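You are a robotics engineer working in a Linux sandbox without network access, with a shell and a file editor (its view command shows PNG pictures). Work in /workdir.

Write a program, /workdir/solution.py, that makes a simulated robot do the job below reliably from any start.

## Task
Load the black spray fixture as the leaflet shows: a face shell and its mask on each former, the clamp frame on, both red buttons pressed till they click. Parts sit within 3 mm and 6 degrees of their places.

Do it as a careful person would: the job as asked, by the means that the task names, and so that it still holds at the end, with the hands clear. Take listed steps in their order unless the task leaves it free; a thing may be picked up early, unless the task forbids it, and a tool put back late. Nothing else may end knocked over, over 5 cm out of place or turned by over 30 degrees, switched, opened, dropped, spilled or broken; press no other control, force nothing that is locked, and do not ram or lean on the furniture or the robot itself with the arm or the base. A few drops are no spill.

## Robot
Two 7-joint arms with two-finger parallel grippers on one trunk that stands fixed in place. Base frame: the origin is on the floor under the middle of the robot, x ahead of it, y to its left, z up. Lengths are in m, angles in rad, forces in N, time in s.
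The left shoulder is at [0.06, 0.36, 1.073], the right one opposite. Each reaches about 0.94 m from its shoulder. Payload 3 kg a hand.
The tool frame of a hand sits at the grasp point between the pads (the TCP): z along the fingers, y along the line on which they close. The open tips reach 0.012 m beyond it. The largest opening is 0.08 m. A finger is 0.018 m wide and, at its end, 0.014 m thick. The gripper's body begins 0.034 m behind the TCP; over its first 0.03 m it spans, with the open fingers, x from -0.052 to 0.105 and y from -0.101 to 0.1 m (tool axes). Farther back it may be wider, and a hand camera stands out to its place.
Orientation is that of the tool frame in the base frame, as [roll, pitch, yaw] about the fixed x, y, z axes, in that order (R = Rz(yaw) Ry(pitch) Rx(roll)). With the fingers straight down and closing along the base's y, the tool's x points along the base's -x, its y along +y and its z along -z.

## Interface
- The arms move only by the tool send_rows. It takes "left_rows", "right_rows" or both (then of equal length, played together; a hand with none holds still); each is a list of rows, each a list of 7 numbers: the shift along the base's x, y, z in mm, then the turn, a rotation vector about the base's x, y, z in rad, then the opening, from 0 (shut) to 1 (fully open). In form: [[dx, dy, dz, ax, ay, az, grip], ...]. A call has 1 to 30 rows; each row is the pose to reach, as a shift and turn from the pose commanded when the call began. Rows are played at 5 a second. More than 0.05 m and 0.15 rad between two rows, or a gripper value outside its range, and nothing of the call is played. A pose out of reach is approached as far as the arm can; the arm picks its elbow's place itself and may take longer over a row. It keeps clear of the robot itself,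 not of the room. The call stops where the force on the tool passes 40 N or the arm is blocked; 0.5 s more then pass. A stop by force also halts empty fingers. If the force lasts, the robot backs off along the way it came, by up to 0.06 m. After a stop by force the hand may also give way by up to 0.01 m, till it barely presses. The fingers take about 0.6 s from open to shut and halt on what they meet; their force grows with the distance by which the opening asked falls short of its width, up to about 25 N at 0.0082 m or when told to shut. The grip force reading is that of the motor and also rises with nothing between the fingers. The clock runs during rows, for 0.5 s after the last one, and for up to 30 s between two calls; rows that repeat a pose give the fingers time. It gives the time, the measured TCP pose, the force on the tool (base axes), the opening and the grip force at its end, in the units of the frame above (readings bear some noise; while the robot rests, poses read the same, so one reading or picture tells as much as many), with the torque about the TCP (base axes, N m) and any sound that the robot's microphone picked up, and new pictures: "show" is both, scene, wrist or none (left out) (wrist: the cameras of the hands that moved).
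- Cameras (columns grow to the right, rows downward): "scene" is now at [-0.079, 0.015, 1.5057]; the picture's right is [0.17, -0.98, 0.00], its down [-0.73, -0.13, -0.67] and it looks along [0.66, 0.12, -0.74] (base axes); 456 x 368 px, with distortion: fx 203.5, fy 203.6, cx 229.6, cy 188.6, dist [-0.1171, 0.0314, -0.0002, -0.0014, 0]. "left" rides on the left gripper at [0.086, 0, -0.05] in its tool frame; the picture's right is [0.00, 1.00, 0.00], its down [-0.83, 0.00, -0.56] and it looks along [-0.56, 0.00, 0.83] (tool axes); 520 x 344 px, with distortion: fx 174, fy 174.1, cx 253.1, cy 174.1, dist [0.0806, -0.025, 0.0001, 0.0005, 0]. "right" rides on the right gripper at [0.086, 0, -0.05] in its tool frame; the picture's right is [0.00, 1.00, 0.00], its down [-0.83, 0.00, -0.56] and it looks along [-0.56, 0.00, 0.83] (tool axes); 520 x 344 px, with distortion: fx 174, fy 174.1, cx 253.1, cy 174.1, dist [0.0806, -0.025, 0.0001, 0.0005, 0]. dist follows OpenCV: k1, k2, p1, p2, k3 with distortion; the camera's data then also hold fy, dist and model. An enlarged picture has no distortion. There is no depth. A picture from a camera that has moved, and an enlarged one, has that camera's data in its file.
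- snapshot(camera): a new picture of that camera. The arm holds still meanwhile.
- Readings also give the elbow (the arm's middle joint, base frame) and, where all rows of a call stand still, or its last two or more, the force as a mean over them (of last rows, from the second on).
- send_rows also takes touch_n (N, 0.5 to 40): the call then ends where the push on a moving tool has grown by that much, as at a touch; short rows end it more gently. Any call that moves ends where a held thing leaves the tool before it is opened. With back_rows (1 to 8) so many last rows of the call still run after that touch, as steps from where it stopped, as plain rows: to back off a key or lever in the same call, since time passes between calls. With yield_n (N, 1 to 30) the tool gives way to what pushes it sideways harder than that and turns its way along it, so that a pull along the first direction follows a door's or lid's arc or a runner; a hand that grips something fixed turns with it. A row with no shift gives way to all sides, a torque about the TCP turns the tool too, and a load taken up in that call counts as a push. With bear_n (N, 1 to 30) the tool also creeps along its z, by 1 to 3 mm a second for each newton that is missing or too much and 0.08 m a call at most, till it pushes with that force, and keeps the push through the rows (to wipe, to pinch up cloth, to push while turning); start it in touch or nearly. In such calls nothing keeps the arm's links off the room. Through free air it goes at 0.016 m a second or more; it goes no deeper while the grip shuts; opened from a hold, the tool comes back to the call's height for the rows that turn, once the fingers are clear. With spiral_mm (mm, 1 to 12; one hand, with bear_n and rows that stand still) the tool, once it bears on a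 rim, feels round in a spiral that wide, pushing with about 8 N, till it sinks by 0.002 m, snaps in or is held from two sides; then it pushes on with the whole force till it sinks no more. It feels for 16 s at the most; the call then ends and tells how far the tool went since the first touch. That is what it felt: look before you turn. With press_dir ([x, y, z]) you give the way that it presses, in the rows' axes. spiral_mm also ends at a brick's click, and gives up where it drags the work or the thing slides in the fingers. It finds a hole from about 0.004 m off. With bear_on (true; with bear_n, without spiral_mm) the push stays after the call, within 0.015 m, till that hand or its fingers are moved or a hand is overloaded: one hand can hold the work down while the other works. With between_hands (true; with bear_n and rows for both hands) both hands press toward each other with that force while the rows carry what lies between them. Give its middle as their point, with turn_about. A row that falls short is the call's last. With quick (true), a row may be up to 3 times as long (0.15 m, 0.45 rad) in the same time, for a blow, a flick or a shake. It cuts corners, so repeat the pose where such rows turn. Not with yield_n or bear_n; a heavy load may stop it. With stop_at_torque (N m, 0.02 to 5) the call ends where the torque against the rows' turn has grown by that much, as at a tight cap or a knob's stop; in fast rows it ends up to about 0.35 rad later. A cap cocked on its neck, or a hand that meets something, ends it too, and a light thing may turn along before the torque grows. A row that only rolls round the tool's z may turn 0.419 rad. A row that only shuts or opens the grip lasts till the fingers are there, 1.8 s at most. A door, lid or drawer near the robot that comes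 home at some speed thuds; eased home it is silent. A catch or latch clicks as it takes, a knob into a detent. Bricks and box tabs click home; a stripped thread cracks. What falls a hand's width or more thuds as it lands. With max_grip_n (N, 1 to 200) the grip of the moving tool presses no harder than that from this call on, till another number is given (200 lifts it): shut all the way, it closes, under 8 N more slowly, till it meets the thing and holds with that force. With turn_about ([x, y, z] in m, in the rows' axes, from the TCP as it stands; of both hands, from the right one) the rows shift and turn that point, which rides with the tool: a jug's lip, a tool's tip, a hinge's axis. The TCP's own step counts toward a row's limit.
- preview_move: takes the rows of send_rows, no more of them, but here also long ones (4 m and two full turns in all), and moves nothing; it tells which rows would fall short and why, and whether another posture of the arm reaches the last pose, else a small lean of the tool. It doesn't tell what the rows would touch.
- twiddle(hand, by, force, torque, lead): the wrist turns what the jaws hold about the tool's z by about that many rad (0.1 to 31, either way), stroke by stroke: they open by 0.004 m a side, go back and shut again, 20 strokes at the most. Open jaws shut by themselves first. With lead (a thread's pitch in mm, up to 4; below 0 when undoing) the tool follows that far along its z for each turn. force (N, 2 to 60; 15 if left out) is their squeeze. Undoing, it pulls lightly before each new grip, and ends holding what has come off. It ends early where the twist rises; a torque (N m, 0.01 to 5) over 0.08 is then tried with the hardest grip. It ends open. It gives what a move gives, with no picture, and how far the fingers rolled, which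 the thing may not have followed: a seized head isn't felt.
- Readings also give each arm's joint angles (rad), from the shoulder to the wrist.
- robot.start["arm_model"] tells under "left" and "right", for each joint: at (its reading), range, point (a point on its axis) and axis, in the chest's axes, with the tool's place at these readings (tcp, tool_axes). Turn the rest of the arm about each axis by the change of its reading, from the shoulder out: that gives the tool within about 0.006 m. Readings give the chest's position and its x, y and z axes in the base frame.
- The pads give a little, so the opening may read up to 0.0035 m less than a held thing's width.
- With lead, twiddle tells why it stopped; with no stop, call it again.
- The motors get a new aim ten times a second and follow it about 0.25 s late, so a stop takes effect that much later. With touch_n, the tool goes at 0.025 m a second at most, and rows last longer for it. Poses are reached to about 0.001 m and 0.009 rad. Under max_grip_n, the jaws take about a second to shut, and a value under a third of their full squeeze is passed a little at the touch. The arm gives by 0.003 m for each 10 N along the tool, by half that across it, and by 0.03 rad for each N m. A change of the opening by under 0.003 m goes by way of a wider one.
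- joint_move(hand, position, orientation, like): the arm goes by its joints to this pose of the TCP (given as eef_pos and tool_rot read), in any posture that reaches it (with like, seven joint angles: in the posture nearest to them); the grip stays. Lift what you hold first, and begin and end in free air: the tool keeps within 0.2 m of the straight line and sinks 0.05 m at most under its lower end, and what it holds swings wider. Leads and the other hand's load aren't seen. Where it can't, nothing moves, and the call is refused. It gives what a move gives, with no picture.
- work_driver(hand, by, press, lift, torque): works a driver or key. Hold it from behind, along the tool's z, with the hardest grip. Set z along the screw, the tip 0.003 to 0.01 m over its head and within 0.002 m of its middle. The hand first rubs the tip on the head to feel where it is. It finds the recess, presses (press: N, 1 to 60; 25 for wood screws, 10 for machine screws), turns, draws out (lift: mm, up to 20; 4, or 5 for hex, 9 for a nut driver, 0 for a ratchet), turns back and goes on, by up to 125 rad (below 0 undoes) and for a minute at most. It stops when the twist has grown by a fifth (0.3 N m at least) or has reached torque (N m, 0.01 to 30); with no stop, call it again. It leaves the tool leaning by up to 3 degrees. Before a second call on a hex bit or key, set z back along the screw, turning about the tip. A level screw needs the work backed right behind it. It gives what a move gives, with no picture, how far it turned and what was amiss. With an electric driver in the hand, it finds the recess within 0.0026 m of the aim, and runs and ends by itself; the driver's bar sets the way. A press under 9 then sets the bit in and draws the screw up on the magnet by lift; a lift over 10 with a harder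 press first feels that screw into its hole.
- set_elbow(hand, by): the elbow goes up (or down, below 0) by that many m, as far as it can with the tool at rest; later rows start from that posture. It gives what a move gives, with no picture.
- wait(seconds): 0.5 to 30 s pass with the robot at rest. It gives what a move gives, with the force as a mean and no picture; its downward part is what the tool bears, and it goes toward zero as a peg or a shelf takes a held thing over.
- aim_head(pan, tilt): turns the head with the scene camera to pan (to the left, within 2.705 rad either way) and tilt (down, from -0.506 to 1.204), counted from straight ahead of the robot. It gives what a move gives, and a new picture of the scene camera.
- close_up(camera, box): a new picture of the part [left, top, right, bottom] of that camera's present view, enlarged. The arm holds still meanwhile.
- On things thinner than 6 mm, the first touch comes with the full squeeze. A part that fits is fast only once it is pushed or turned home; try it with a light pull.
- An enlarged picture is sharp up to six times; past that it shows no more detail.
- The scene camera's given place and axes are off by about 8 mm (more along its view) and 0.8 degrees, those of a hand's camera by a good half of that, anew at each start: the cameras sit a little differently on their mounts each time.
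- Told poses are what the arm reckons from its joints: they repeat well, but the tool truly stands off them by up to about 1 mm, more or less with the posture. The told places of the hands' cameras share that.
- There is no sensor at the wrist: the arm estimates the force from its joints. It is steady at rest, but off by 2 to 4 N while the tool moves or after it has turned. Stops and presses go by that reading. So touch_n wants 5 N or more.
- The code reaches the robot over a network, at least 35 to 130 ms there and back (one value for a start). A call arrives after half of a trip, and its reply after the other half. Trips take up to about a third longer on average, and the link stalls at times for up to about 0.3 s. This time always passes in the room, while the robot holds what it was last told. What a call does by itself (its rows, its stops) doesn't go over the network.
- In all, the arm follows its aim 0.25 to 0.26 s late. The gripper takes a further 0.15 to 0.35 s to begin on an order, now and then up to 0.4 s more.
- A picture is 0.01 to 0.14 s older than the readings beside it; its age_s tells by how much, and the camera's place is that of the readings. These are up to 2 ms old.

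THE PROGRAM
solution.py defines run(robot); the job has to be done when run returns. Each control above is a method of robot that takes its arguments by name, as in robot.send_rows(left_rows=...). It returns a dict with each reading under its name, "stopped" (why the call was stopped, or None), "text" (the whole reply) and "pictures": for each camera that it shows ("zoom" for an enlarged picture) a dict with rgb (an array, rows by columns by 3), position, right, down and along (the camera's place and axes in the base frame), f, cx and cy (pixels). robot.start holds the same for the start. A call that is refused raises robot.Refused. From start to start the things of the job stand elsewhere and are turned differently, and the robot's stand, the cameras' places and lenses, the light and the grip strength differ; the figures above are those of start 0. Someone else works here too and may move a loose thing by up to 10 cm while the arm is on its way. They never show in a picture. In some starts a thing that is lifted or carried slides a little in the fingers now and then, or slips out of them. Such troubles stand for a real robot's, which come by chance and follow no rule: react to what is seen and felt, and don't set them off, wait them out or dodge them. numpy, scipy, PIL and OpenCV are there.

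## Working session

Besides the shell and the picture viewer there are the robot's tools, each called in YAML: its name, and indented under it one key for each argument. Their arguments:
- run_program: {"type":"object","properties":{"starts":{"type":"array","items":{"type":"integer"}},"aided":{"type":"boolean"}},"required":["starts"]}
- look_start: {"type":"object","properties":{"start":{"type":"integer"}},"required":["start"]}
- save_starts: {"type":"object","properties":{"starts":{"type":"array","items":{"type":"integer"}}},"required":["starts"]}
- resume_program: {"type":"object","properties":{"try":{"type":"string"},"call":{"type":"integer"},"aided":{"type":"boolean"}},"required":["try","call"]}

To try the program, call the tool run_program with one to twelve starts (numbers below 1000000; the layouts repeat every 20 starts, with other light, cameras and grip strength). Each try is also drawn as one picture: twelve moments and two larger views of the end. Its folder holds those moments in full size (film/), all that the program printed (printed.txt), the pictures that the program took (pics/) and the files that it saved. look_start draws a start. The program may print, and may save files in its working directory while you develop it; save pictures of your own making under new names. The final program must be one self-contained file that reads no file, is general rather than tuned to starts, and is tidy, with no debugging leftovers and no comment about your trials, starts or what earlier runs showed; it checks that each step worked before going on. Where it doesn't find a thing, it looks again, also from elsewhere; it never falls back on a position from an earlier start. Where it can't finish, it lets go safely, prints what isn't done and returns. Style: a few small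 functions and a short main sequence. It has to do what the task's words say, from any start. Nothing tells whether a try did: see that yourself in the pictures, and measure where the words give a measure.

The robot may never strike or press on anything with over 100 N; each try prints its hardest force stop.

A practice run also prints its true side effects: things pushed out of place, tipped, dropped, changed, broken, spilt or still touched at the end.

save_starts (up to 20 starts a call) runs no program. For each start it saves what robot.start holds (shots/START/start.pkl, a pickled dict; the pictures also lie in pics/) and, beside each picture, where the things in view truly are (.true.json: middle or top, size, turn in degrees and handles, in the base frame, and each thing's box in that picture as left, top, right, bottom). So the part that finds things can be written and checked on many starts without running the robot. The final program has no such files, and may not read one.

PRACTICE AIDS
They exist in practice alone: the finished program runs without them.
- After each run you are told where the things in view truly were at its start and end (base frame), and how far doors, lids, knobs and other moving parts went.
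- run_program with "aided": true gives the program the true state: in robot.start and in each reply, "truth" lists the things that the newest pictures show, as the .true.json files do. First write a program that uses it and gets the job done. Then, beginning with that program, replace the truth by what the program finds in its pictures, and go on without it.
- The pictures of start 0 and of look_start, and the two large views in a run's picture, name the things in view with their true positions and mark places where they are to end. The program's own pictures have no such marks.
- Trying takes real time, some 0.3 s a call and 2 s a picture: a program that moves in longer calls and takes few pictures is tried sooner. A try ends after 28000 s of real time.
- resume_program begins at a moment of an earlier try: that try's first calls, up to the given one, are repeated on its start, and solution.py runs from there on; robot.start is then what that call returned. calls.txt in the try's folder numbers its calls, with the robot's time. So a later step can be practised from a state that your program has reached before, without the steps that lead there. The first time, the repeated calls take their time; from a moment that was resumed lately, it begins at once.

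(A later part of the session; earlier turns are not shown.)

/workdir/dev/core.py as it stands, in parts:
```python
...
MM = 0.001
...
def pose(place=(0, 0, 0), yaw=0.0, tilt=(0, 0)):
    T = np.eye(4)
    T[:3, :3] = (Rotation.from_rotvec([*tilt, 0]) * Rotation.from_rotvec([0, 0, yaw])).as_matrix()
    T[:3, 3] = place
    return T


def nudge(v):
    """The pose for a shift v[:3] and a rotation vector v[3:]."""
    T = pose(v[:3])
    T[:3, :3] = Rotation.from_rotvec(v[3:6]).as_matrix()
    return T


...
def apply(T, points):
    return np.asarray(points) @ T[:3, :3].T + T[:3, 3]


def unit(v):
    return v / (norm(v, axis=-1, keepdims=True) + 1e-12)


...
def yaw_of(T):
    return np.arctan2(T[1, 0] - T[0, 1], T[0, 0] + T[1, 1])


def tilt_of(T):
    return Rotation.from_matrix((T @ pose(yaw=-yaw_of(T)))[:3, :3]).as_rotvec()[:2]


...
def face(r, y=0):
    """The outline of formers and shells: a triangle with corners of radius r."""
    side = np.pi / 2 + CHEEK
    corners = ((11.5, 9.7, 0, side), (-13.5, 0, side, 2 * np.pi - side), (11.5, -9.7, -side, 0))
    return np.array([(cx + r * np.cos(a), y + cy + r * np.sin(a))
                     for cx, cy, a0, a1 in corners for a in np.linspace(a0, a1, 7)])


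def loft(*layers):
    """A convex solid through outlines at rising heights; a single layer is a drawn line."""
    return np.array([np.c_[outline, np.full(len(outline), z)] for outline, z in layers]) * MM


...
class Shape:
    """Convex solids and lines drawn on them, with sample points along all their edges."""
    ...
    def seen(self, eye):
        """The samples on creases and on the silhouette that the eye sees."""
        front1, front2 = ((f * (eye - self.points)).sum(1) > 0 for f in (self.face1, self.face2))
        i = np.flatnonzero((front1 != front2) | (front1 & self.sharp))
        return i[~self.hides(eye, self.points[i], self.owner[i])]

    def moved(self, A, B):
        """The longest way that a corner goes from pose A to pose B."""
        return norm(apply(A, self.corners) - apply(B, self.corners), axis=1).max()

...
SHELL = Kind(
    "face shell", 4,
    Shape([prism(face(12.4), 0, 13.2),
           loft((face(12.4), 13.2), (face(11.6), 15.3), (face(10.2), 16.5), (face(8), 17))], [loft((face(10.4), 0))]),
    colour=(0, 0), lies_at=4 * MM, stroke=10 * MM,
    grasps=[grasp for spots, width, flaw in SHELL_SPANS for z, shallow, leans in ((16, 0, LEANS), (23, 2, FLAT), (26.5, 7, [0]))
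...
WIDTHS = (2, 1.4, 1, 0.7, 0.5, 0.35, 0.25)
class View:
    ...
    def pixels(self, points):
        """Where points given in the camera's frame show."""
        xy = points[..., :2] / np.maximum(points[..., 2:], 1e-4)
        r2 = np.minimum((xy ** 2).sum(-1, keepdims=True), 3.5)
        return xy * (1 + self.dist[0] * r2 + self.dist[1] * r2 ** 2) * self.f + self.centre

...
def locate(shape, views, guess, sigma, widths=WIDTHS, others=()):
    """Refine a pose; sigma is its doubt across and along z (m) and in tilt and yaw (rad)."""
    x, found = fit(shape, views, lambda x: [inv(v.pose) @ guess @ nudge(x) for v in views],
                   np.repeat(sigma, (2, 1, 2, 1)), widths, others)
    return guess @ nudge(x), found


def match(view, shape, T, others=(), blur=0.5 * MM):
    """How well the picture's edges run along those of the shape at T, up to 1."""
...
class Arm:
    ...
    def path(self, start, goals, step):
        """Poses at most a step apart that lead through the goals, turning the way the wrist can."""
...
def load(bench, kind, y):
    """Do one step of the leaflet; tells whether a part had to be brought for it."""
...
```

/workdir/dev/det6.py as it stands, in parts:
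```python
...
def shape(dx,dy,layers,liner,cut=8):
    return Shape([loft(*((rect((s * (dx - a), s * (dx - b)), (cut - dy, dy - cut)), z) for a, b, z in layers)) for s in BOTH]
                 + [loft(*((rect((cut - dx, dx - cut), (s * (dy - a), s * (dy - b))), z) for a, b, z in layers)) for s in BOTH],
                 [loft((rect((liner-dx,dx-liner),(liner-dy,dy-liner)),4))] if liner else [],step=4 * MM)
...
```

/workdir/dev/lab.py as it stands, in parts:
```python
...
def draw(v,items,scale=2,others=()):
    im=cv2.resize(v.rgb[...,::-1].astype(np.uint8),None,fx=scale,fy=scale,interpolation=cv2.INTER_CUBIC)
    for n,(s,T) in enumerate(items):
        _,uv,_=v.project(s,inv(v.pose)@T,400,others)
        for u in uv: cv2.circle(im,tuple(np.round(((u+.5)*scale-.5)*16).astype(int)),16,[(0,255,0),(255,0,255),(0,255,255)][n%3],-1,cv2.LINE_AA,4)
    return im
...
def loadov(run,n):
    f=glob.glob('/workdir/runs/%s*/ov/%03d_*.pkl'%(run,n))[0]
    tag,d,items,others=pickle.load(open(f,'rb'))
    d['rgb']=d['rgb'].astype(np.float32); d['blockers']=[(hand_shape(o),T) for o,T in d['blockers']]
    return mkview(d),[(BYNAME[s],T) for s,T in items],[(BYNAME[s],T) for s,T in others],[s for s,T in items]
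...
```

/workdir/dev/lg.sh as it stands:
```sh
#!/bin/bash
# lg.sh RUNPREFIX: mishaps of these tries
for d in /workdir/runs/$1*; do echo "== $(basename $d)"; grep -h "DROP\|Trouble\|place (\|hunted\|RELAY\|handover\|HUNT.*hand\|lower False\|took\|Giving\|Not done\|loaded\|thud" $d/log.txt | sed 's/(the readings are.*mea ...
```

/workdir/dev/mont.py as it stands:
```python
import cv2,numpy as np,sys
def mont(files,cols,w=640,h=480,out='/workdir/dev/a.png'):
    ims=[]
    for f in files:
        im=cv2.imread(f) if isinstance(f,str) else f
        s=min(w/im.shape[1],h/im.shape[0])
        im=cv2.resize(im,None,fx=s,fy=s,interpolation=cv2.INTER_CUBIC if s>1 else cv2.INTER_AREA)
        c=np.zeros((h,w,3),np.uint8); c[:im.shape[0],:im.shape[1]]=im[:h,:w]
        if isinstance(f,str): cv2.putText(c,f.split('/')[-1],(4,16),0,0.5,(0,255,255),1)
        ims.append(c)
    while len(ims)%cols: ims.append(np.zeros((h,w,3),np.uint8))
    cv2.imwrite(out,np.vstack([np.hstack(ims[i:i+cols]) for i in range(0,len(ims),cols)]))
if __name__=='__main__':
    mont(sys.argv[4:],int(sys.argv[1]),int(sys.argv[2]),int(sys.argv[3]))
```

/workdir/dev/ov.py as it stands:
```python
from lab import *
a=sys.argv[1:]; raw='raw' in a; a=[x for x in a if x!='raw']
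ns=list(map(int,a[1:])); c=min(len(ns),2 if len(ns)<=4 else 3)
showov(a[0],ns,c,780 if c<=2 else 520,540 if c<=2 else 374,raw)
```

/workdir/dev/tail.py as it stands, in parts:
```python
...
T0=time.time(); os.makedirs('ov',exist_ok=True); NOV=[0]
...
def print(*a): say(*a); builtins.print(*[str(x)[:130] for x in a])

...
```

```bash
cd /workdir/dev; cat > tmp.py <<'E'
from lab import *
ims=[]
for run,ns in (('026_start29',(43,44)),('026_start35',(63,64)),('026_start36',(57,58))):
    for n in ns:
        v,items,others,_=loadov(run,n)
        s,T=items[0]
        c=v.pixels(apply(inv(v.pose)@T,s.middle)); print(run,n,v.size,v.f,c,norm((inv(v.pose)@T)[:3,3]))
        r=int(45*MM*v.f/(inv(v.pose)@T)[2,3])
        x,y=c.astype(int); im=v.rgb[max(0,y-r):y+r,max(0,x-r):x+r,::-1].astype(np.uint8)
        ims.append(cv2.resize(im,(500,500),interpolation=cv2.INTER_CUBIC))
mont([ims[i] for i in (0,2,4,1,3,5)],3,500,500)
E
python3 tmp.py
```

```text
026_start29 43 [520 347] 469.8 [301.507 185.331] 0.2596961410473861
026_start29 44 [520 347] 473.5 [218.484 185.465] 0.2584373573774771
026_start35 63 [520 347] 478.1 [283.338 171.356] 0.2679501894376638
026_start35 64 [520 347] 481.2 [203.815 170.295] 0.26075041141508415
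026_start36 57 [520 347] 464.1 [299.059 194.905] 0.24858790481080156
026_start36 58 [520 347] 463.5 [220.492 194.436] 0.2496119639461782
```

View /workdir/dev/a.png

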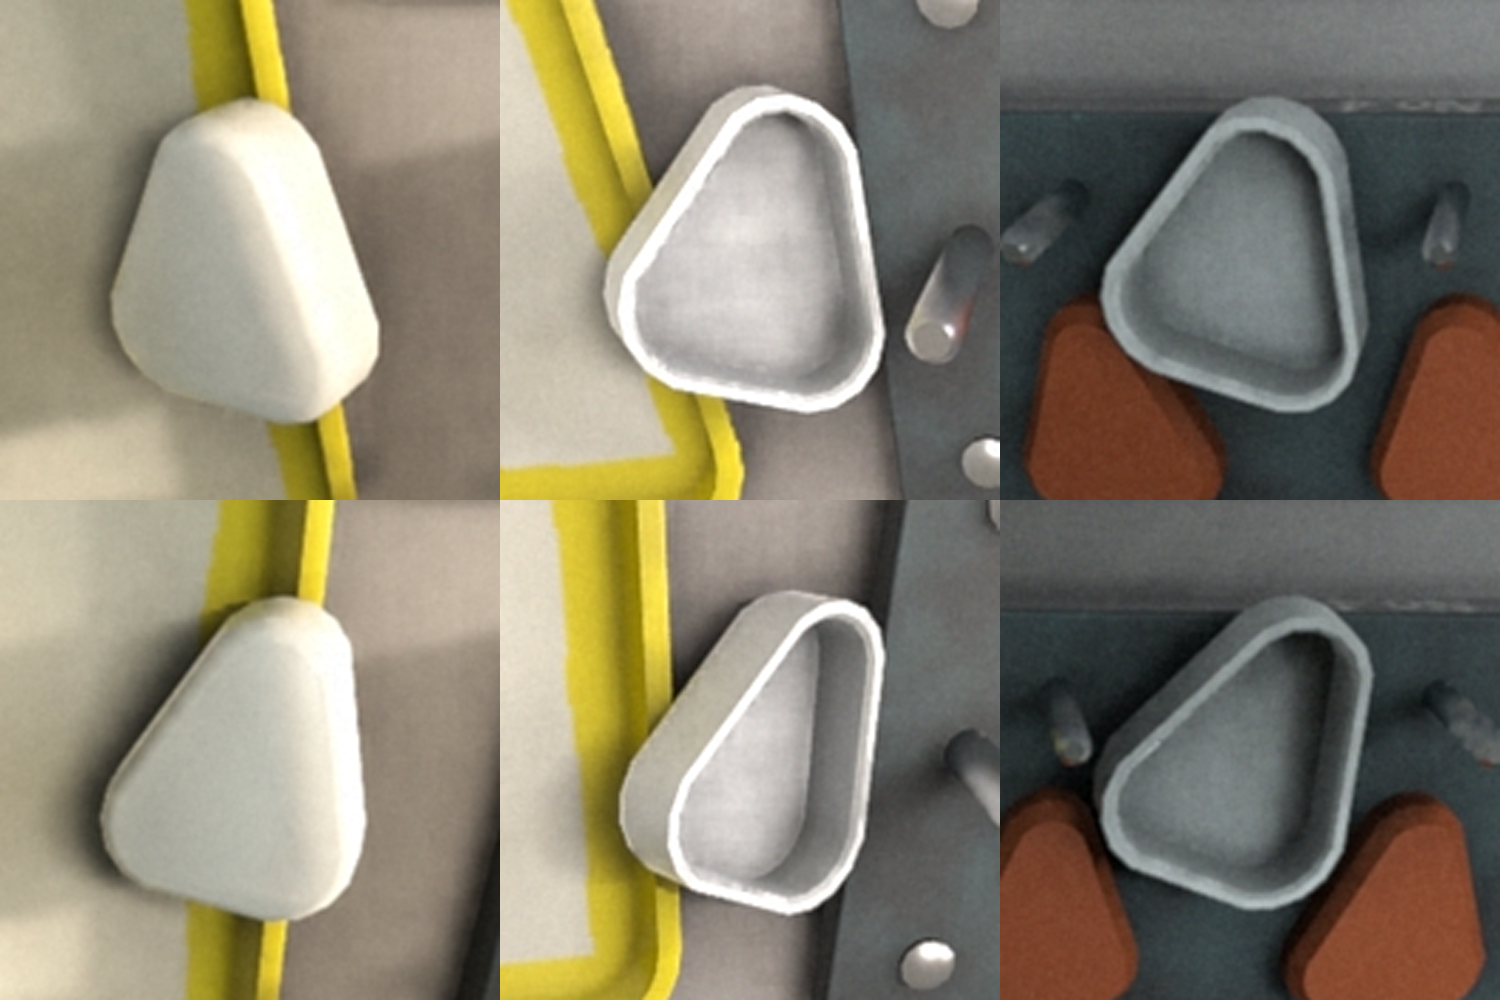

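```bash
cd /workdir/dev; cat > tmp.py <<'E'
from lab import *
def evidence(views,shape,T,others=()):
    return sum((match(v,shape,T,others)-0.5)*shape.weight[shape.seen((inv(T)@v.pose)[:3,3])].sum() for v in views)/MM
rng=np.random.default_rng(0)
ims=[]
for run,ns in (('026_start29',(43,44)),('026_start35',(63,64)),('026_start36',(57,58))):
    L=[loadov(run,n) for n in ns]; views=[l[0] for l in L]; s,T0=L[0][1][0]
    fits=pickle.load(open(glob.glob('/workdir/runs/%s/ov/fits%03d.pk'%(run,ns[0]))[0],'rb'))
    print(run,[('%.2f/%.0f@%.0f'%(f[0],evidence(views,s,f[1]),np.degrees(norm(tilt_of(f[1]))))) for f in fits])
    best=max((f[1] for f in fits),key=lambda T:evidence(views,s,T))
    t=time.time(); out=[]
    for k in range(30):
        M=pose(s.middle); T=best@M@nudge(np.r_[rng.normal(0,2*MM,3),rng.normal(0,0.25,3)])@inv(M)
        T=locate(s,views,T,(6*MM,6*MM,.25,.25),(3,2,*WIDTHS))[0]; out.append((evidence(views,s,T),T))
    out.sort(key=lambda o:-o[0]); print('%.1f s'%(time.time()-t))
    for e,T in out[:6]: print('  %.0f'%e,[round(float(match(v,s,T)),2) for v in views],apply(T,s.middle),np.degrees(tilt_of(T)),'%.0f'%np.degrees(yaw_of(T)))
    T=out[0][1]
    for v in views:
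        c=v.pixels(apply(inv(v.pose)@T,s.middle)); r=int(45*MM*v.f/(inv(v.pose)@T)[2,3])*3; x,y=(c*3).astype(int)
        ims.append(cv2.resize(draw(v,[(s,T)],3)[max(0,y-r):y+r,max(0,x-r):x+r],(500,500)))
mont([ims[i] for i in (0,2,4,1,3,5)],3,500,500)
E
python3 tmp.py
```

```text
026_start29 ['0.69/153@18', '0.33/-12@24', '0.66/144@19', '0.67/222@16', '0.74/183@12', '0.39/55@23', '0.58/201@161', '0.03/-445@90', '0.57/192@156', '0.37/-143@167', '0.43/-69@151', '0.61/80@17', '0.32/-85@153', '0.24/-81@73']
1.9 s
  224 [0.68, 0.9] [ 0.505 -0.124  0.768] [ -2.397 -16.476] -15
  223 [0.68, 0.9] [ 0.505 -0.124  0.769] [ -2.138 -15.872] -14
  223 [0.68, 0.9] [ 0.505 -0.124  0.769] [ -2.667 -15.853] -15
  223 [0.68, 0.9] [ 0.505 -0.124  0.769] [ -2.704 -15.657] -15
  223 [0.68, 0.9] [ 0.505 -0.124  0.769] [ -2.547 -15.697] -15
  222 [0.68, 0.9] [ 0.505 -0.124  0.769] [ -2.326 -15.879] -15
026_start35 ['0.19/-264@95', '0.80/268@22', '0.74/420@159', '0.01/-231@89', '0.79/251@16', '0.53/31@28', '0.56/130@153', '-0.02/-346@92', '0.74/216@30', '0.00/-389@86', '0.21/-381@102', '0.72/255@29', '0.76/395@151', '0.71/393@160']
1.9 s
  657 [0.95, 0.93] [ 0.587 -0.088  0.765] [149.849   8.422] 28
  414 [0.85, 0.73] [ 0.592 -0.09   0.754] [-21.642 157.499] -154
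  411 [0.86, 0.72] [ 0.592 -0.09   0.754] [ -7.328 159.839] -165
  393 [0.85, 0.71] [ 0.592 -0.089  0.754] [-23.132 158.824] -153
  392 [0.83, 0.71] [ 0.595 -0.09   0.751] [  8.231 149.791] -176
  391 [0.84, 0.73] [ 0.593 -0.089  0.754] [-33.109 153.774] -145
026_start36 ['0.94/625@178', '0.77/214@20', '0.82/246@13', '0.95/333@1', '0.82/483@163', '-0.02/-547@88', '0.37/-14@80', '0.71/144@28', '0.59/182@148', '0.78/250@35', '0.79/233@17', '0.61/195@157', '0.32/-70@102', '0.47/50@147']
2.1 s
  638 [0.91, 0.94] [0.456 0.031 0.77 ] [158.687  73.289] 72
  634 [0.91, 0.93] [0.456 0.032 0.769] [173.443  21.58 ] 36
  626 [0.94, 0.94] [0.456 0.032 0.77 ] [ -93.281 -151.238] 136
  626 [0.94, 0.94] [0.456 0.032 0.77 ] [ -90.323 -153.031] 139
  626 [0.94, 0.94] [0.456 0.032 0.77 ] [ -85.146 -155.998] 143
  626 [0.94, 0.94] [0.456 0.032 0.77 ] [ -89.109 -153.718] 140
```

View /workdir/dev/a.png

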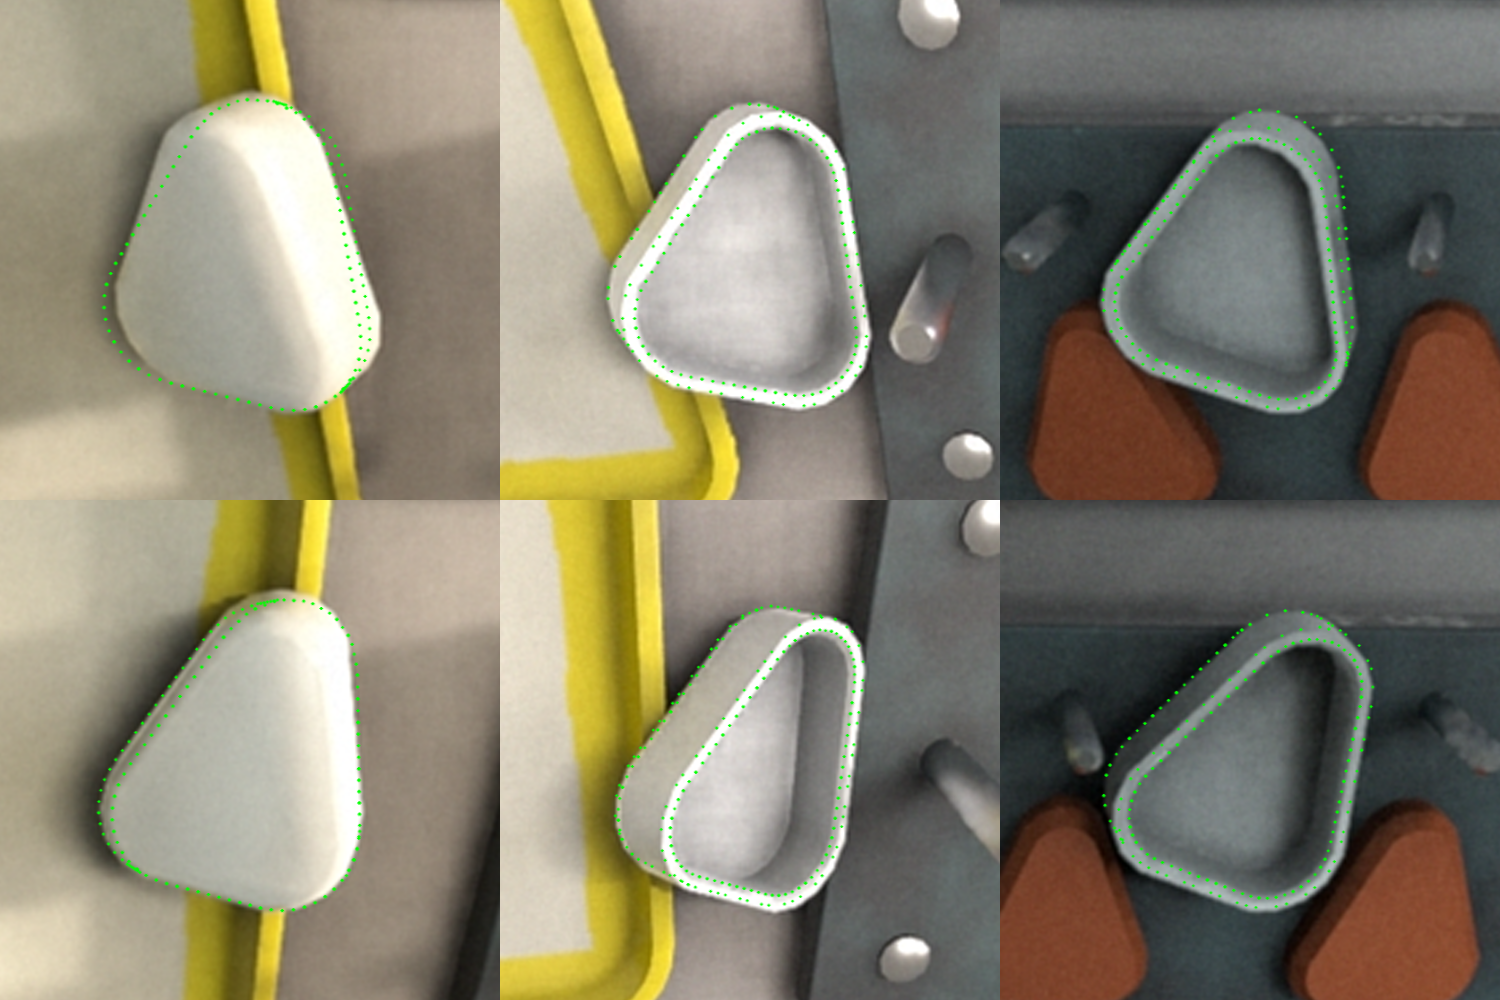

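```bash
cd /workdir/dev; cat > tmp.py <<'E'
from lab import *
def evidence(views,shape,T,others=()):
    return sum((match(v,shape,T,others)-0.5)*shape.weight[shape.seen((inv(T)@v.pose)[:3,3])].sum() for v in views)/MM
rng=np.random.default_rng(0)
ims=[]
for run,ns in (('026_start29',(43,44)),('026_start29',(65,66)),('026_start29',(144,145))):
    L=[loadov(run,n) for n in ns]; views=[l[0] for l in L]; s,T0=L[0][1][0]
    t=time.time(); out=[]
    for k in range(150):
        M=pose(s.middle); T=T0@M@nudge(np.r_[rng.normal(0,2*MM,3),rng.normal(0,0.35,3)])@inv(M)
        T=locate(s,views,T,(6*MM,6*MM,.25,.25),(3,2,*WIDTHS))[0]; out.append((evidence(views,s,T),T))
    out.sort(key=lambda o:-min(match(v,s,o[1]) for v in views)); print('%.1f s'%(time.time()-t))
    for e,T in out[:8]: print('  %.0f'%e,[round(float(match(v,s,T)),2) for v in views],apply(T,s.middle),np.degrees(tilt_of(T)),'%.0f'%np.degrees(yaw_of(T)))
    T=out[0][1]
    for v in views:
        c=v.pixels(apply(inv(v.pose)@T,s.middle)); r=int(45*MM*v.f/(inv(v.pose)@T)[2,3])*3; x,y=(c*3).astype(int)
        ims.append(cv2.resize(draw(v,[(s,T)],3)[max(0,y-r):y+r,max(0,x-r):x+r],(500,500)))
mont([ims[i] for i in (0,2,4,1,3,5)],3,500,500)
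E
python3 tmp.py
```

```text
9.2 s
  167 [0.75, 0.72] [ 0.504 -0.125  0.766] [-11.304 -13.215] -7
  135 [0.71, 0.71] [ 0.504 -0.125  0.766] [-12.272 -13.486] -8
  147 [0.72, 0.71] [ 0.504 -0.124  0.766] [-12.428 -11.981] -8
  156 [0.75, 0.71] [ 0.504 -0.124  0.766] [-12.019 -12.419] -7
  155 [0.74, 0.7] [ 0.504 -0.124  0.766] [-11.902 -12.45 ] -8
  155 [0.74, 0.7] [ 0.504 -0.124  0.766] [-11.864 -12.419] -7
  155 [0.74, 0.7] [ 0.504 -0.124  0.766] [-11.951 -12.318] -8
  155 [0.74, 0.7] [ 0.504 -0.124  0.766] [-12.005 -12.151] -8
9.1 s
  173 [0.74, 0.75] [ 0.505 -0.125  0.766] [ -9.908 -13.7  ] -7
  165 [0.73, 0.73] [ 0.504 -0.125  0.767] [-11.549 -13.354] -8
  172 [0.75, 0.73] [ 0.504 -0.125  0.767] [-11.307 -12.426] -8
  165 [0.73, 0.73] [ 0.504 -0.125  0.767] [-11.8   -13.112] -8
  154 [0.72, 0.72] [ 0.504 -0.125  0.767] [-11.883 -13.118] -8
  167 [0.74, 0.72] [ 0.504 -0.125  0.767] [-11.903 -12.874] -7
  170 [0.72, 0.73] [ 0.505 -0.125  0.765] [ -7.152 -15.009] -6
  152 [0.72, 0.72] [ 0.504 -0.125  0.767] [-12.213 -12.854] -8
9.2 s
  205 [0.72, 0.86] [ 0.504 -0.126  0.771] [13.303  3.913] -8
  205 [0.72, 0.86] [ 0.504 -0.126  0.77 ] [12.265  4.321] -8
  151 [0.73, 0.71] [ 0.504 -0.125  0.765] [-13.051 -11.662] -8
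  149 [0.73, 0.71] [ 0.504 -0.125  0.765] [-13.398 -11.629] -8
  165 [0.76, 0.71] [ 0.504 -0.125  0.765] [-11.618 -12.908] -7
  163 [0.75, 0.71] [ 0.504 -0.125  0.765] [-11.395 -12.22 ] -7
  154 [0.74, 0.7] [ 0.504 -0.125  0.765] [-12.184 -12.301] -8
  163 [0.75, 0.7] [ 0.504 -0.125  0.765] [-12.01  -11.866] -8
```

View /workdir/dev/a.png

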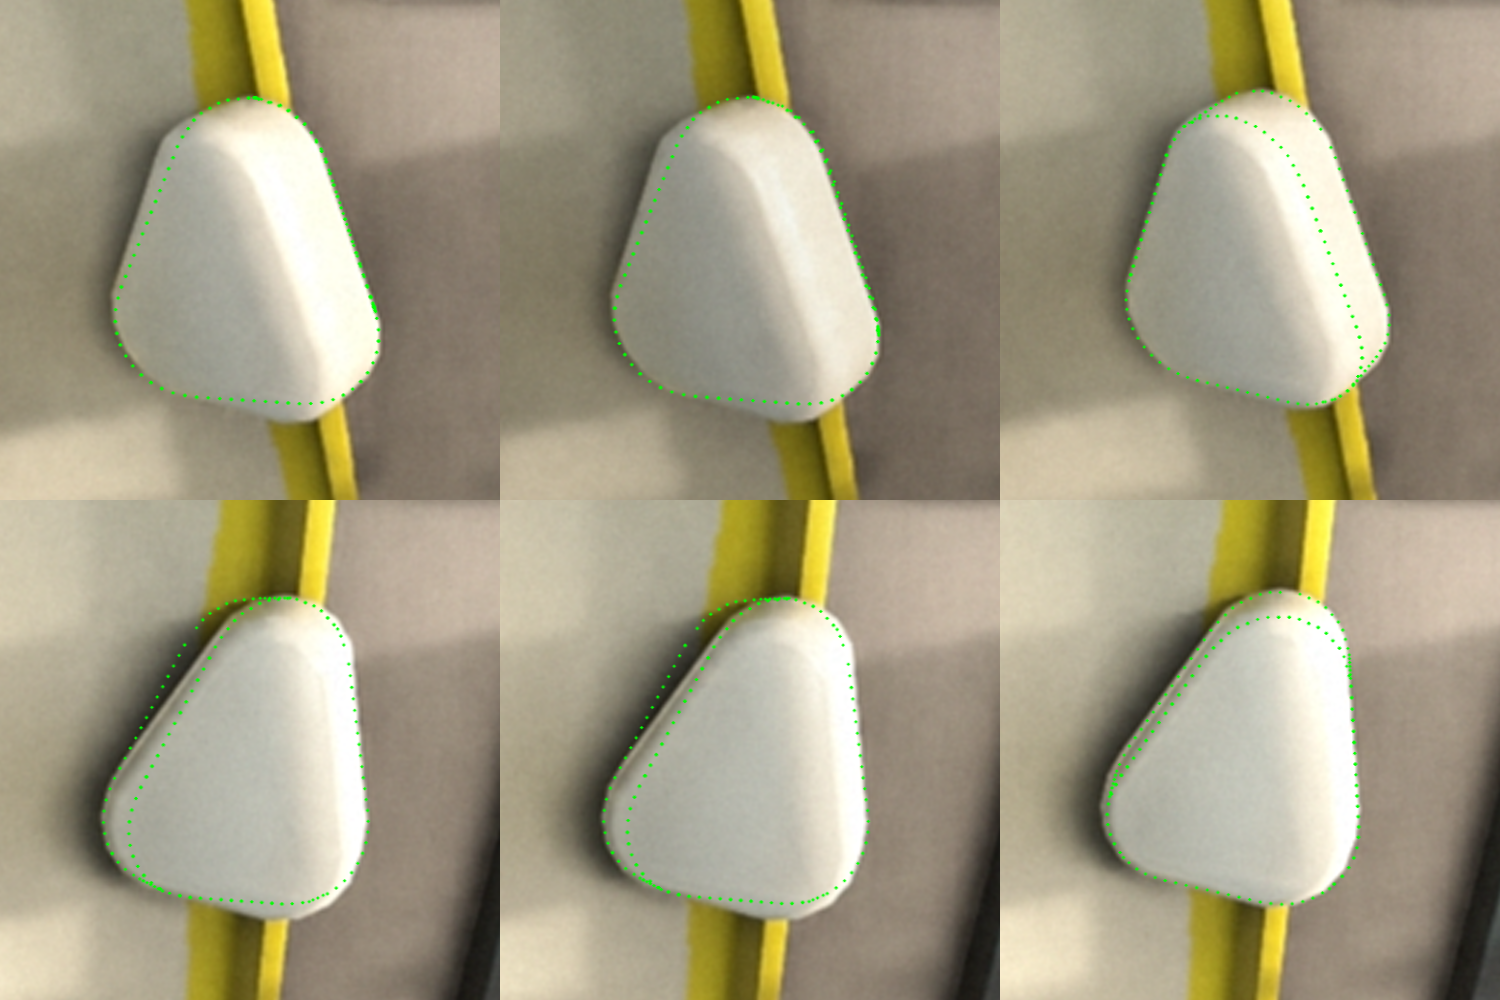

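```bash
cd /workdir/dev; cat > tmp.py <<'E'
from lab import *
one=Shape([loft((face(12.4),0),(face(12.4), 13.2), (face(11.6), 15.3), (face(10.2), 16.5), (face(8), 17))], [loft((face(10.4), 0))])
old=SHELL.shape
import os
res={'spot':[],'meas':[]}
ims=[]
for run in sorted(glob.glob('/workdir/runs/02[5-6]*')):
    run=os.path.basename(run)
    for f in sorted(glob.glob('/workdir/runs/%s/ov/*.pkl'%run))[:70]:
        n=int(os.path.basename(f)[:3]); tag=f[-8:-4]
        if tag not in res: continue
        v,items,others,names=loadov(run,n)
        if names[0]!='face shell' or not v.blockers: continue
        T=items[0][1]
        if match(v,old,T,others)<0.5: continue
        sig=(5*MM,0.3*MM,0.007,0.1) if tag=='spot' else (2*MM,2*MM,0.02,0.03)
        A=locate(old,[v],T,sig,others=others)[0]; B=locate(one,[v],T,sig,others=others)[0]
        d=inv(A)@B
        res[tag].append([match(v,old,A,others),match(v,one,B,others),*(d[:3,3]/MM),np.degrees(yaw_of(d))])
        if tag=='meas' and len(ims)<12 and n%3==0: ims+=[draw(v,[(old,A)],2,others),draw(v,[(one,B)],2,others)]
for k,r in res.items():
    r=np.array(r); print(k,len(r)); print(' mean',r.mean(0)); print(' std',r.std(0)); print(' min',r.min(0)); print(' max',r.max(0))
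mont(ims[:4],2,780,540)
E
python3 tmp.py
```

```text
spot 127
 mean [ 0.86   0.862  0.043  0.036  0.038 -0.28 ]
 std [0.085 0.086 0.668 0.266 0.042 0.896]
 min [ 0.564  0.557 -4.555 -0.238 -0.08  -7.329]
 max [0.969 0.979 4.38  1.945 0.335 0.735]
meas 41
 mean [ 0.766  0.777  0.032  0.009 -0.038 -0.083]
 std [0.042 0.035 0.051 0.048 0.065 0.138]
 min [ 0.691  0.669 -0.076 -0.1   -0.22  -0.423]
 max [0.889 0.883 0.153 0.138 0.085 0.149]
```

View /workdir/dev/a.png

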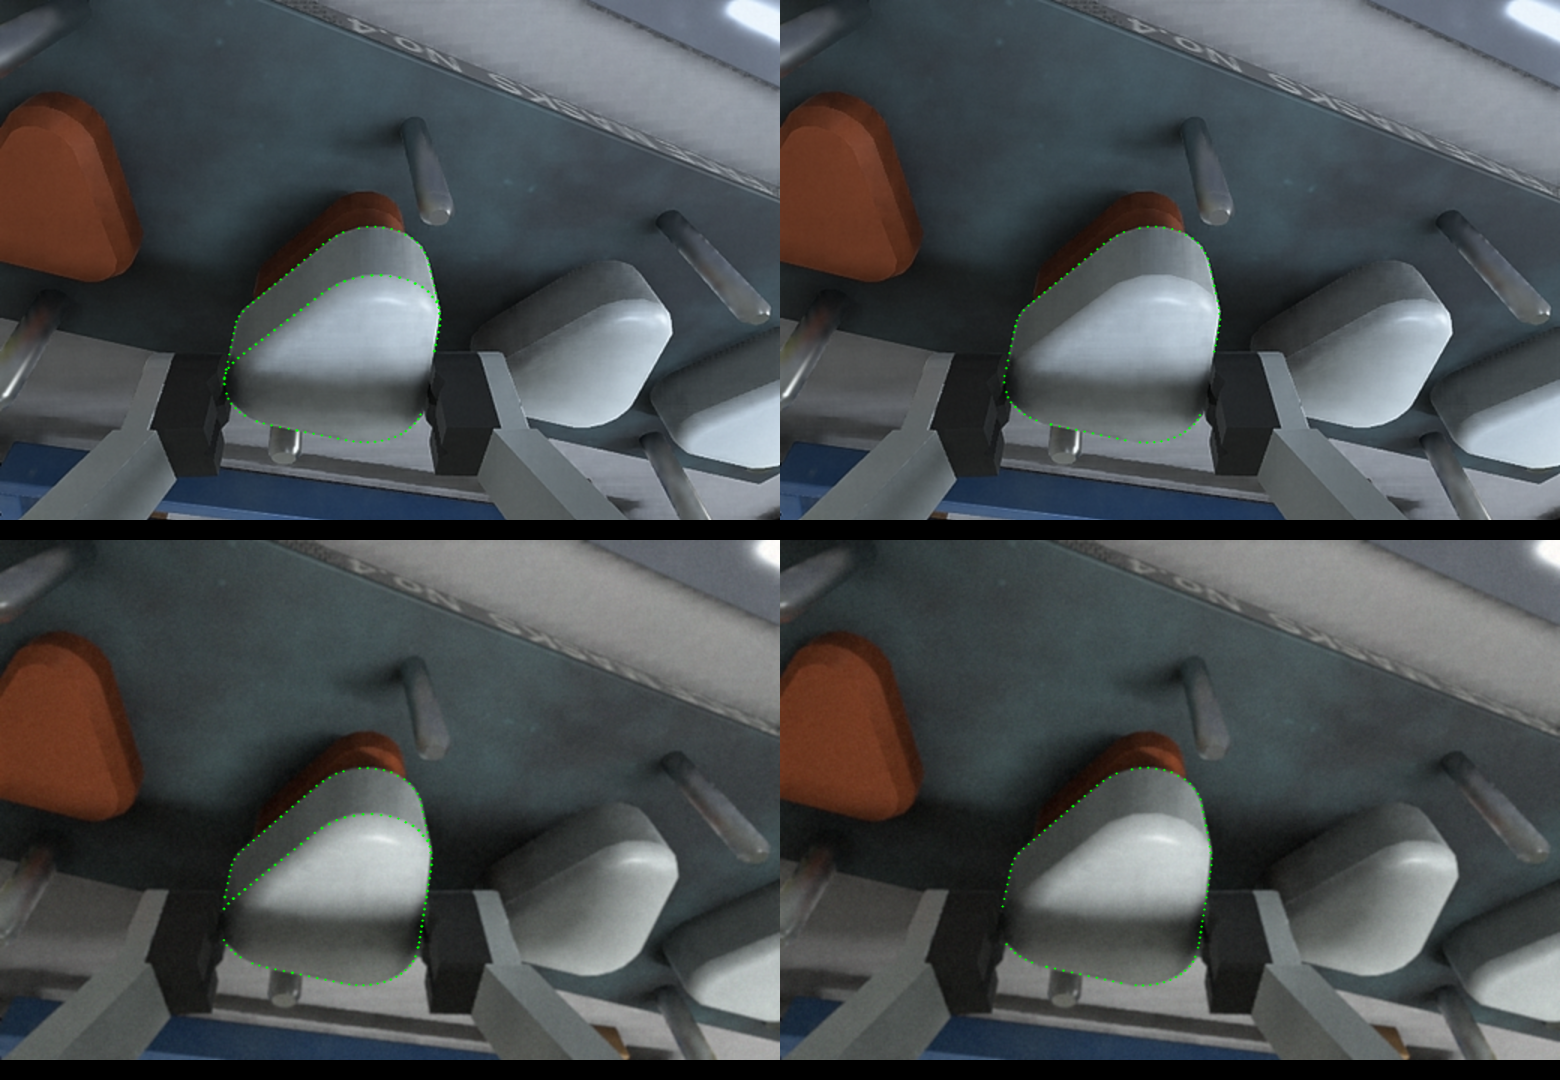

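```bash
cd /workdir/dev; cat > tmp.py <<'E'
from lab import *
one=Shape([loft((face(12.4),0),(face(12.4), 13.2), (face(11.6), 15.3), (face(10.2), 16.5), (face(8), 17))], [loft((face(10.4), 0))])
old=SHELL.shape
M=pose(old.middle)
cases=[('026_start29',(144,145),pose((0.504,-0.126,0.7705),np.radians(-8),np.radians([13,4]))),
       ('026_start29',(43,44),pose((0.5055,-0.125,0.770),np.radians(-8),np.radians([18,4]))),
       ('026_start35',(63,64),pose((0.587,-0.088,0.765),np.radians(28),np.radians([149.8,8.4]))),
       ('026_start36',(57,58),pose((0.456,0.032,0.77),np.radians(136),np.radians([-93.3,-151.2])))]
for run,ns,T0 in cases:
    views=[loadov(run,n)[0] for n in ns]; T0=T0@inv(M)
    T0=locate(old,views,T0,(3*MM,3*MM,.1,.1),WIDTHS)[0]
    print(run,ns,apply(T0,old.middle),np.degrees(tilt_of(T0)),[round(float(match(v,s,T0)),2) for s in (old,one) for v in views])
    for name,s in (('old',old),('one',one)):
      for sig,ws in (((6*MM,6*MM,.25,.25),(4,3,3,2,*WIDTHS)),((8*MM,8*MM,1,1),(4,3,3,2,*WIDTHS)),((8*MM,8*MM,1,1),(3,2,2,2,1.5,1.5,1,1,.7,.5)),((8*MM,8*MM,1,1),(5,4,4,3,3,2.5,2,2,1.5,1.5,1,1,.7,.5))):
        rng=np.random.default_rng(0); ok=0; t=time.time()
        for k in range(24):
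            T=T0@M@nudge(np.r_[rng.normal(0,2*MM,3),unit(rng.normal(0,1,3))*0.45])@inv(M)
            T=locate(s,views,T,sig,ws)[0]; ok+=s.moved(T,T0)<2.5*MM
        print('  ',name,sig[2],ws[:3],ok,'/24  %.0f ms'%((time.time()-t)/24*1000))
E
python3 tmp.py
```

```text
026_start29 (144, 145) [ 0.504 -0.126  0.77 ] [12.632  4.006] [0.72, 0.86, 0.93, 0.95]
   old 0.25 (4, 3, 3) 0 /24  73 ms
   old 1 (4, 3, 3) 0 /24  71 ms
   old 1 (3, 2, 2) 0 /24  61 ms
   old 1 (5, 4, 4) 0 /24  99 ms
   one 0.25 (4, 3, 3) 10 /24  49 ms
   one 1 (4, 3, 3) 23 /24  50 ms
   one 1 (3, 2, 2) 22 /24  42 ms
   one 1 (5, 4, 4) 23 /24  68 ms
026_start29 (43, 44) [ 0.504 -0.125  0.772] [13.614  3.205] [0.71, 0.86, 0.94, 0.93]
   old 0.25 (4, 3, 3) 0 /24  75 ms
   old 1 (4, 3, 3) 0 /24  74 ms
   old 1 (3, 2, 2) 4 /24  66 ms
   old 1 (5, 4, 4) 0 /24  103 ms
   one 0.25 (4, 3, 3) 11 /24  48 ms
   one 1 (4, 3, 3) 20 /24  47 ms
   one 1 (3, 2, 2) 20 /24  42 ms
   one 1 (5, 4, 4) 22 /24  64 ms
026_start35 (63, 64) [ 0.587 -0.088  0.765] [149.772   8.98 ] [0.95, 0.93, 0.95, 0.92]
   old 0.25 (4, 3, 3) 15 /24  88 ms
   old 1 (4, 3, 3) 17 /24  83 ms
   old 1 (3, 2, 2) 14 /24  76 ms
   old 1 (5, 4, 4) 19 /24  112 ms
   one 0.25 (4, 3, 3) 12 /24  68 ms
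   one 1 (4, 3, 3) 15 /24  68 ms
   one 1 (3, 2, 2) 10 /24  60 ms
   one 1 (5, 4, 4) 19 /24  100 ms
026_start36 (57, 58) [0.456 0.032 0.77 ] [ -90.   -153.16] [0.94, 0.94, 0.93, 0.95]
   old 0.25 (4, 3, 3) 15 /24  84 ms
   old 1 (4, 3, 3) 22 /24  79 ms
   old 1 (3, 2, 2) 17 /24  75 ms
   old 1 (5, 4, 4) 23 /24  120 ms
   one 0.25 (4, 3, 3) 12 /24  75 ms
   one 1 (4, 3, 3) 22 /24  77 ms
   one 1 (3, 2, 2) 16 /24  67 ms
   one 1 (5, 4, 4) 20 /24  111 ms
```

```bash
cd /workdir/dev; ./lg.sh 026_start37 14; grep -n "tiles\|HUNT" /workdir/runs/026_start37/log.txt | head -8; python3 ov.py 026_start37 56 57 62 63
```

```text
== 026_start37
 554 DROP clamp frame 12 17 (0.5625 0.1000 0.8263 y-90 t0.3)
 557 Trouble: injected drop
 582   hunted []
 624 HUNT clamp frame hand
 639 [56, 57]   place (0.6425 0.0890 0.7569 y2 t8.0) 0.55@8/2
 639   hunted []
 639 Trouble: no clamp frame was found
 659   hunted []
 702 HUNT clamp frame hand
 719 [62, 63]   place (0.6460 0.0879 0.7495 y180 t5.0) 0.54@5/180
 719   hunted []
 719 Trouble: no clamp frame was found
 745   hunted []
 785 HUNT clamp frame hand
101: 579 HUNT clamp frame head
103: 624 HUNT clamp frame hand
113: 657 HUNT clamp frame head
115: 702 HUNT clamp frame hand
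125: 739 HUNT clamp frame head
127: 785 HUNT clamp frame hand
137: 816 HUNT clamp frame head
139: 857 HUNT clamp frame hand
```

View /workdir/dev/a.png

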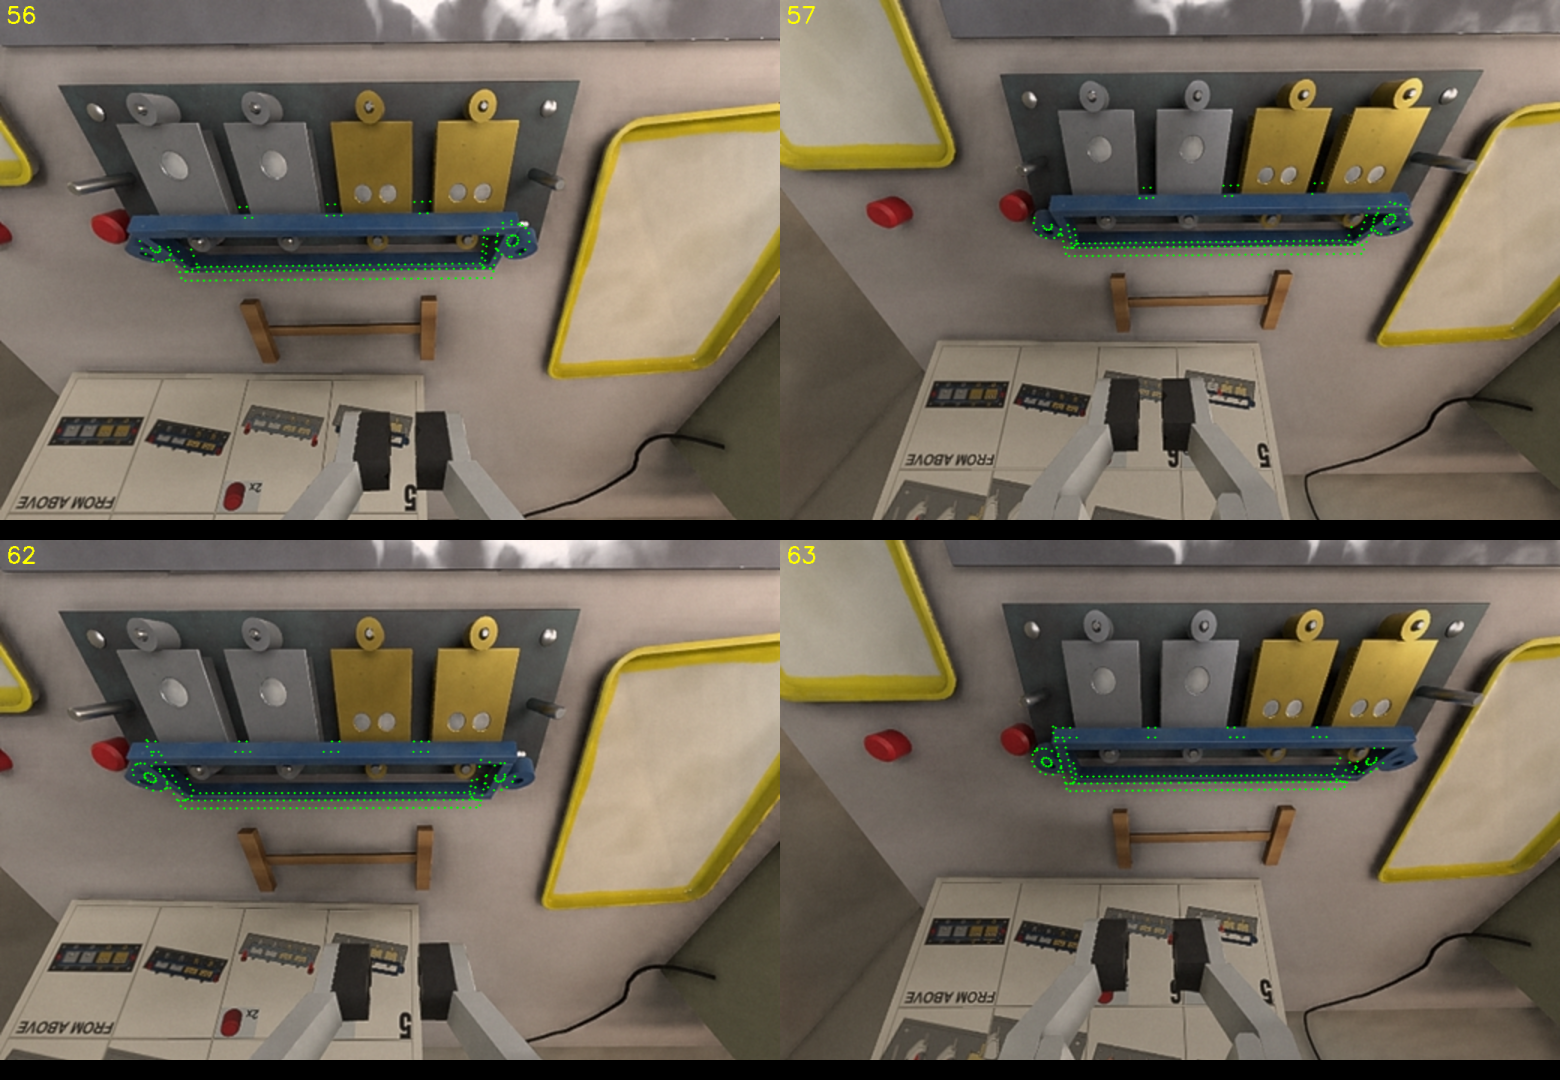

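```bash
cd /workdir/runs; for d in 0*; do f=$d/log.txt; [ -f $f ] || f=$d/printed.txt; [ -f $f ] || continue; n=$(grep -c "LOAD" $f); [ $n -gt 0 ] || continue; echo -n "$d loads=$n : "; awk '/LOAD/{l=$3" "$4" "$5} /Trouble.*left the tool/{printf "[%s] ", l} END{print ""}' $f; done | grep -v resume | head -80
```

```text
015_start0 loads=12 : 
015_start2 loads=9 : 
015_start4 loads=15 : 
015_start6 loads=14 : 
015_start8 loads=13 : 
015_start9 loads=15 : 
016_start0 loads=12 : 
016_start1 loads=11 : 
016_start10 loads=11 : 
016_start11 loads=12 : [3 face shell] 
016_start12 loads=8 : 
016_start13 loads=14 : [2 face shell] 
016_start2 loads=6 : 
016_start3 loads=7 : [4 face shell] 
016_start5 loads=12 : 
016_start6 loads=11 : 
016_start7 loads=11 : 
016_start8 loads=11 : 
019_start3 loads=1 : 
020_start3 loads=1 : 
022_start4 loads=2 : 
025_start12 loads=11 : 
025_start2 loads=11 : 
025_start4 loads=19 : 
025_start9 loads=17 : 
026_start24 loads=19 : 
026_start29 loads=15 : 
026_start34 loads=15 : 
026_start35 loads=15 : [3 face shell] 
026_start36 loads=14 : [4 face shell] [10 face shell] 
026_start37 loads=20 : 
```

```bash
cd /workdir/runs; grep -l "left the tool" */printed.txt */log.txt */calls.txt 2>/dev/null | cut -d/ -f1 | sort -u | tr '\n' ' '; echo; ls | tr '\n' ' '; echo; grep -h "Trouble" 01[0-6]*/printed.txt 025*/printed.txt | sed 's/^ *[0-9]* //; s/ [0-9]* (/ (/' | cut -c1-110 | sort | uniq -c | sort -rn | head -20
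```

```text
013_start4 016_start11 016_start13 016_start3 026_start35 026_start36 
002_start17 003_start17 004_start17 005_start17 006_start0 006_start10 007_start101 007_start102 007_start103 007_start104 007_start105 007_start106 007_start107 007_start108 007_start109 008_start4 009_start1 010_start1 011_start1 012_start1 013_start17 013_start4 014_start4 015_start0 015_start2 015_start4 015_start6 015_start8 015_start9 016_start0 016_start1 016_start10 016_start11 016_start12 016_start13 016_start2 016_start3 016_start5 016_start6 016_start7 016_start8 017_start12 018_start12 019_start3 020_start3 021_start4 022_start4 023_start13 024_start13 025_start12 025_start2 025_start4 025_start9 026_start24 026_start29 026_start34 026_start35 026_start36 026_start37 
     14 Trouble: no hand can take the steel mouth mask
     11 Trouble: the left arm was stopped (None)
     10 Trouble: the left arm was stopped (stopped in row (left hand): the force on the tool passed its limit at 40 N 
      9 Trouble: no hand can take the face shell
      8 Trouble: a face shell is not where it was
      6 Trouble: the hand did not get over a part
      5 Trouble: a clamp frame is not where it was
      3 raise Trouble(f"the {self.side} arm was stopped ({self.reply['stopped']})")
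      2 Trouble: the right arm was stopped (stopped in row (right hand): the held thing left the tool; the commanded p
      2 Trouble: the left arm was stopped (stopped in row (left hand): the force on the tool passed its limit at 56 N 
      1 Trouble: the steel mouth mask is not in the hand as it was gripped
      1 Trouble: the steel mouth mask did not go on
      1 Trouble: the left arm was stopped (stopped in row (left hand): the held thing left the tool; the commanded pos
      1 Trouble: the left arm was stopped (stopped in row (left hand): the force on the tool passed its limit at 50 N 
      1 Trouble: the left arm was stopped (stopped in row (left hand): the force on the tool passed its limit at 44 N 
      1 Trouble: the left arm was stopped (stopped in row (left hand): the force on the tool passed its limit at 43 N 
      1 Trouble: the left arm was stopped (stopped in row (left hand): the force on the tool passed its limit at 42 N 
      1 Trouble: the left arm was stopped (stopped in row (left hand): the force on the tool passed its limit at 41 N 
      1 Trouble: the grip missed the face shell
      1 Trouble: a finger met something beside the face shell
```

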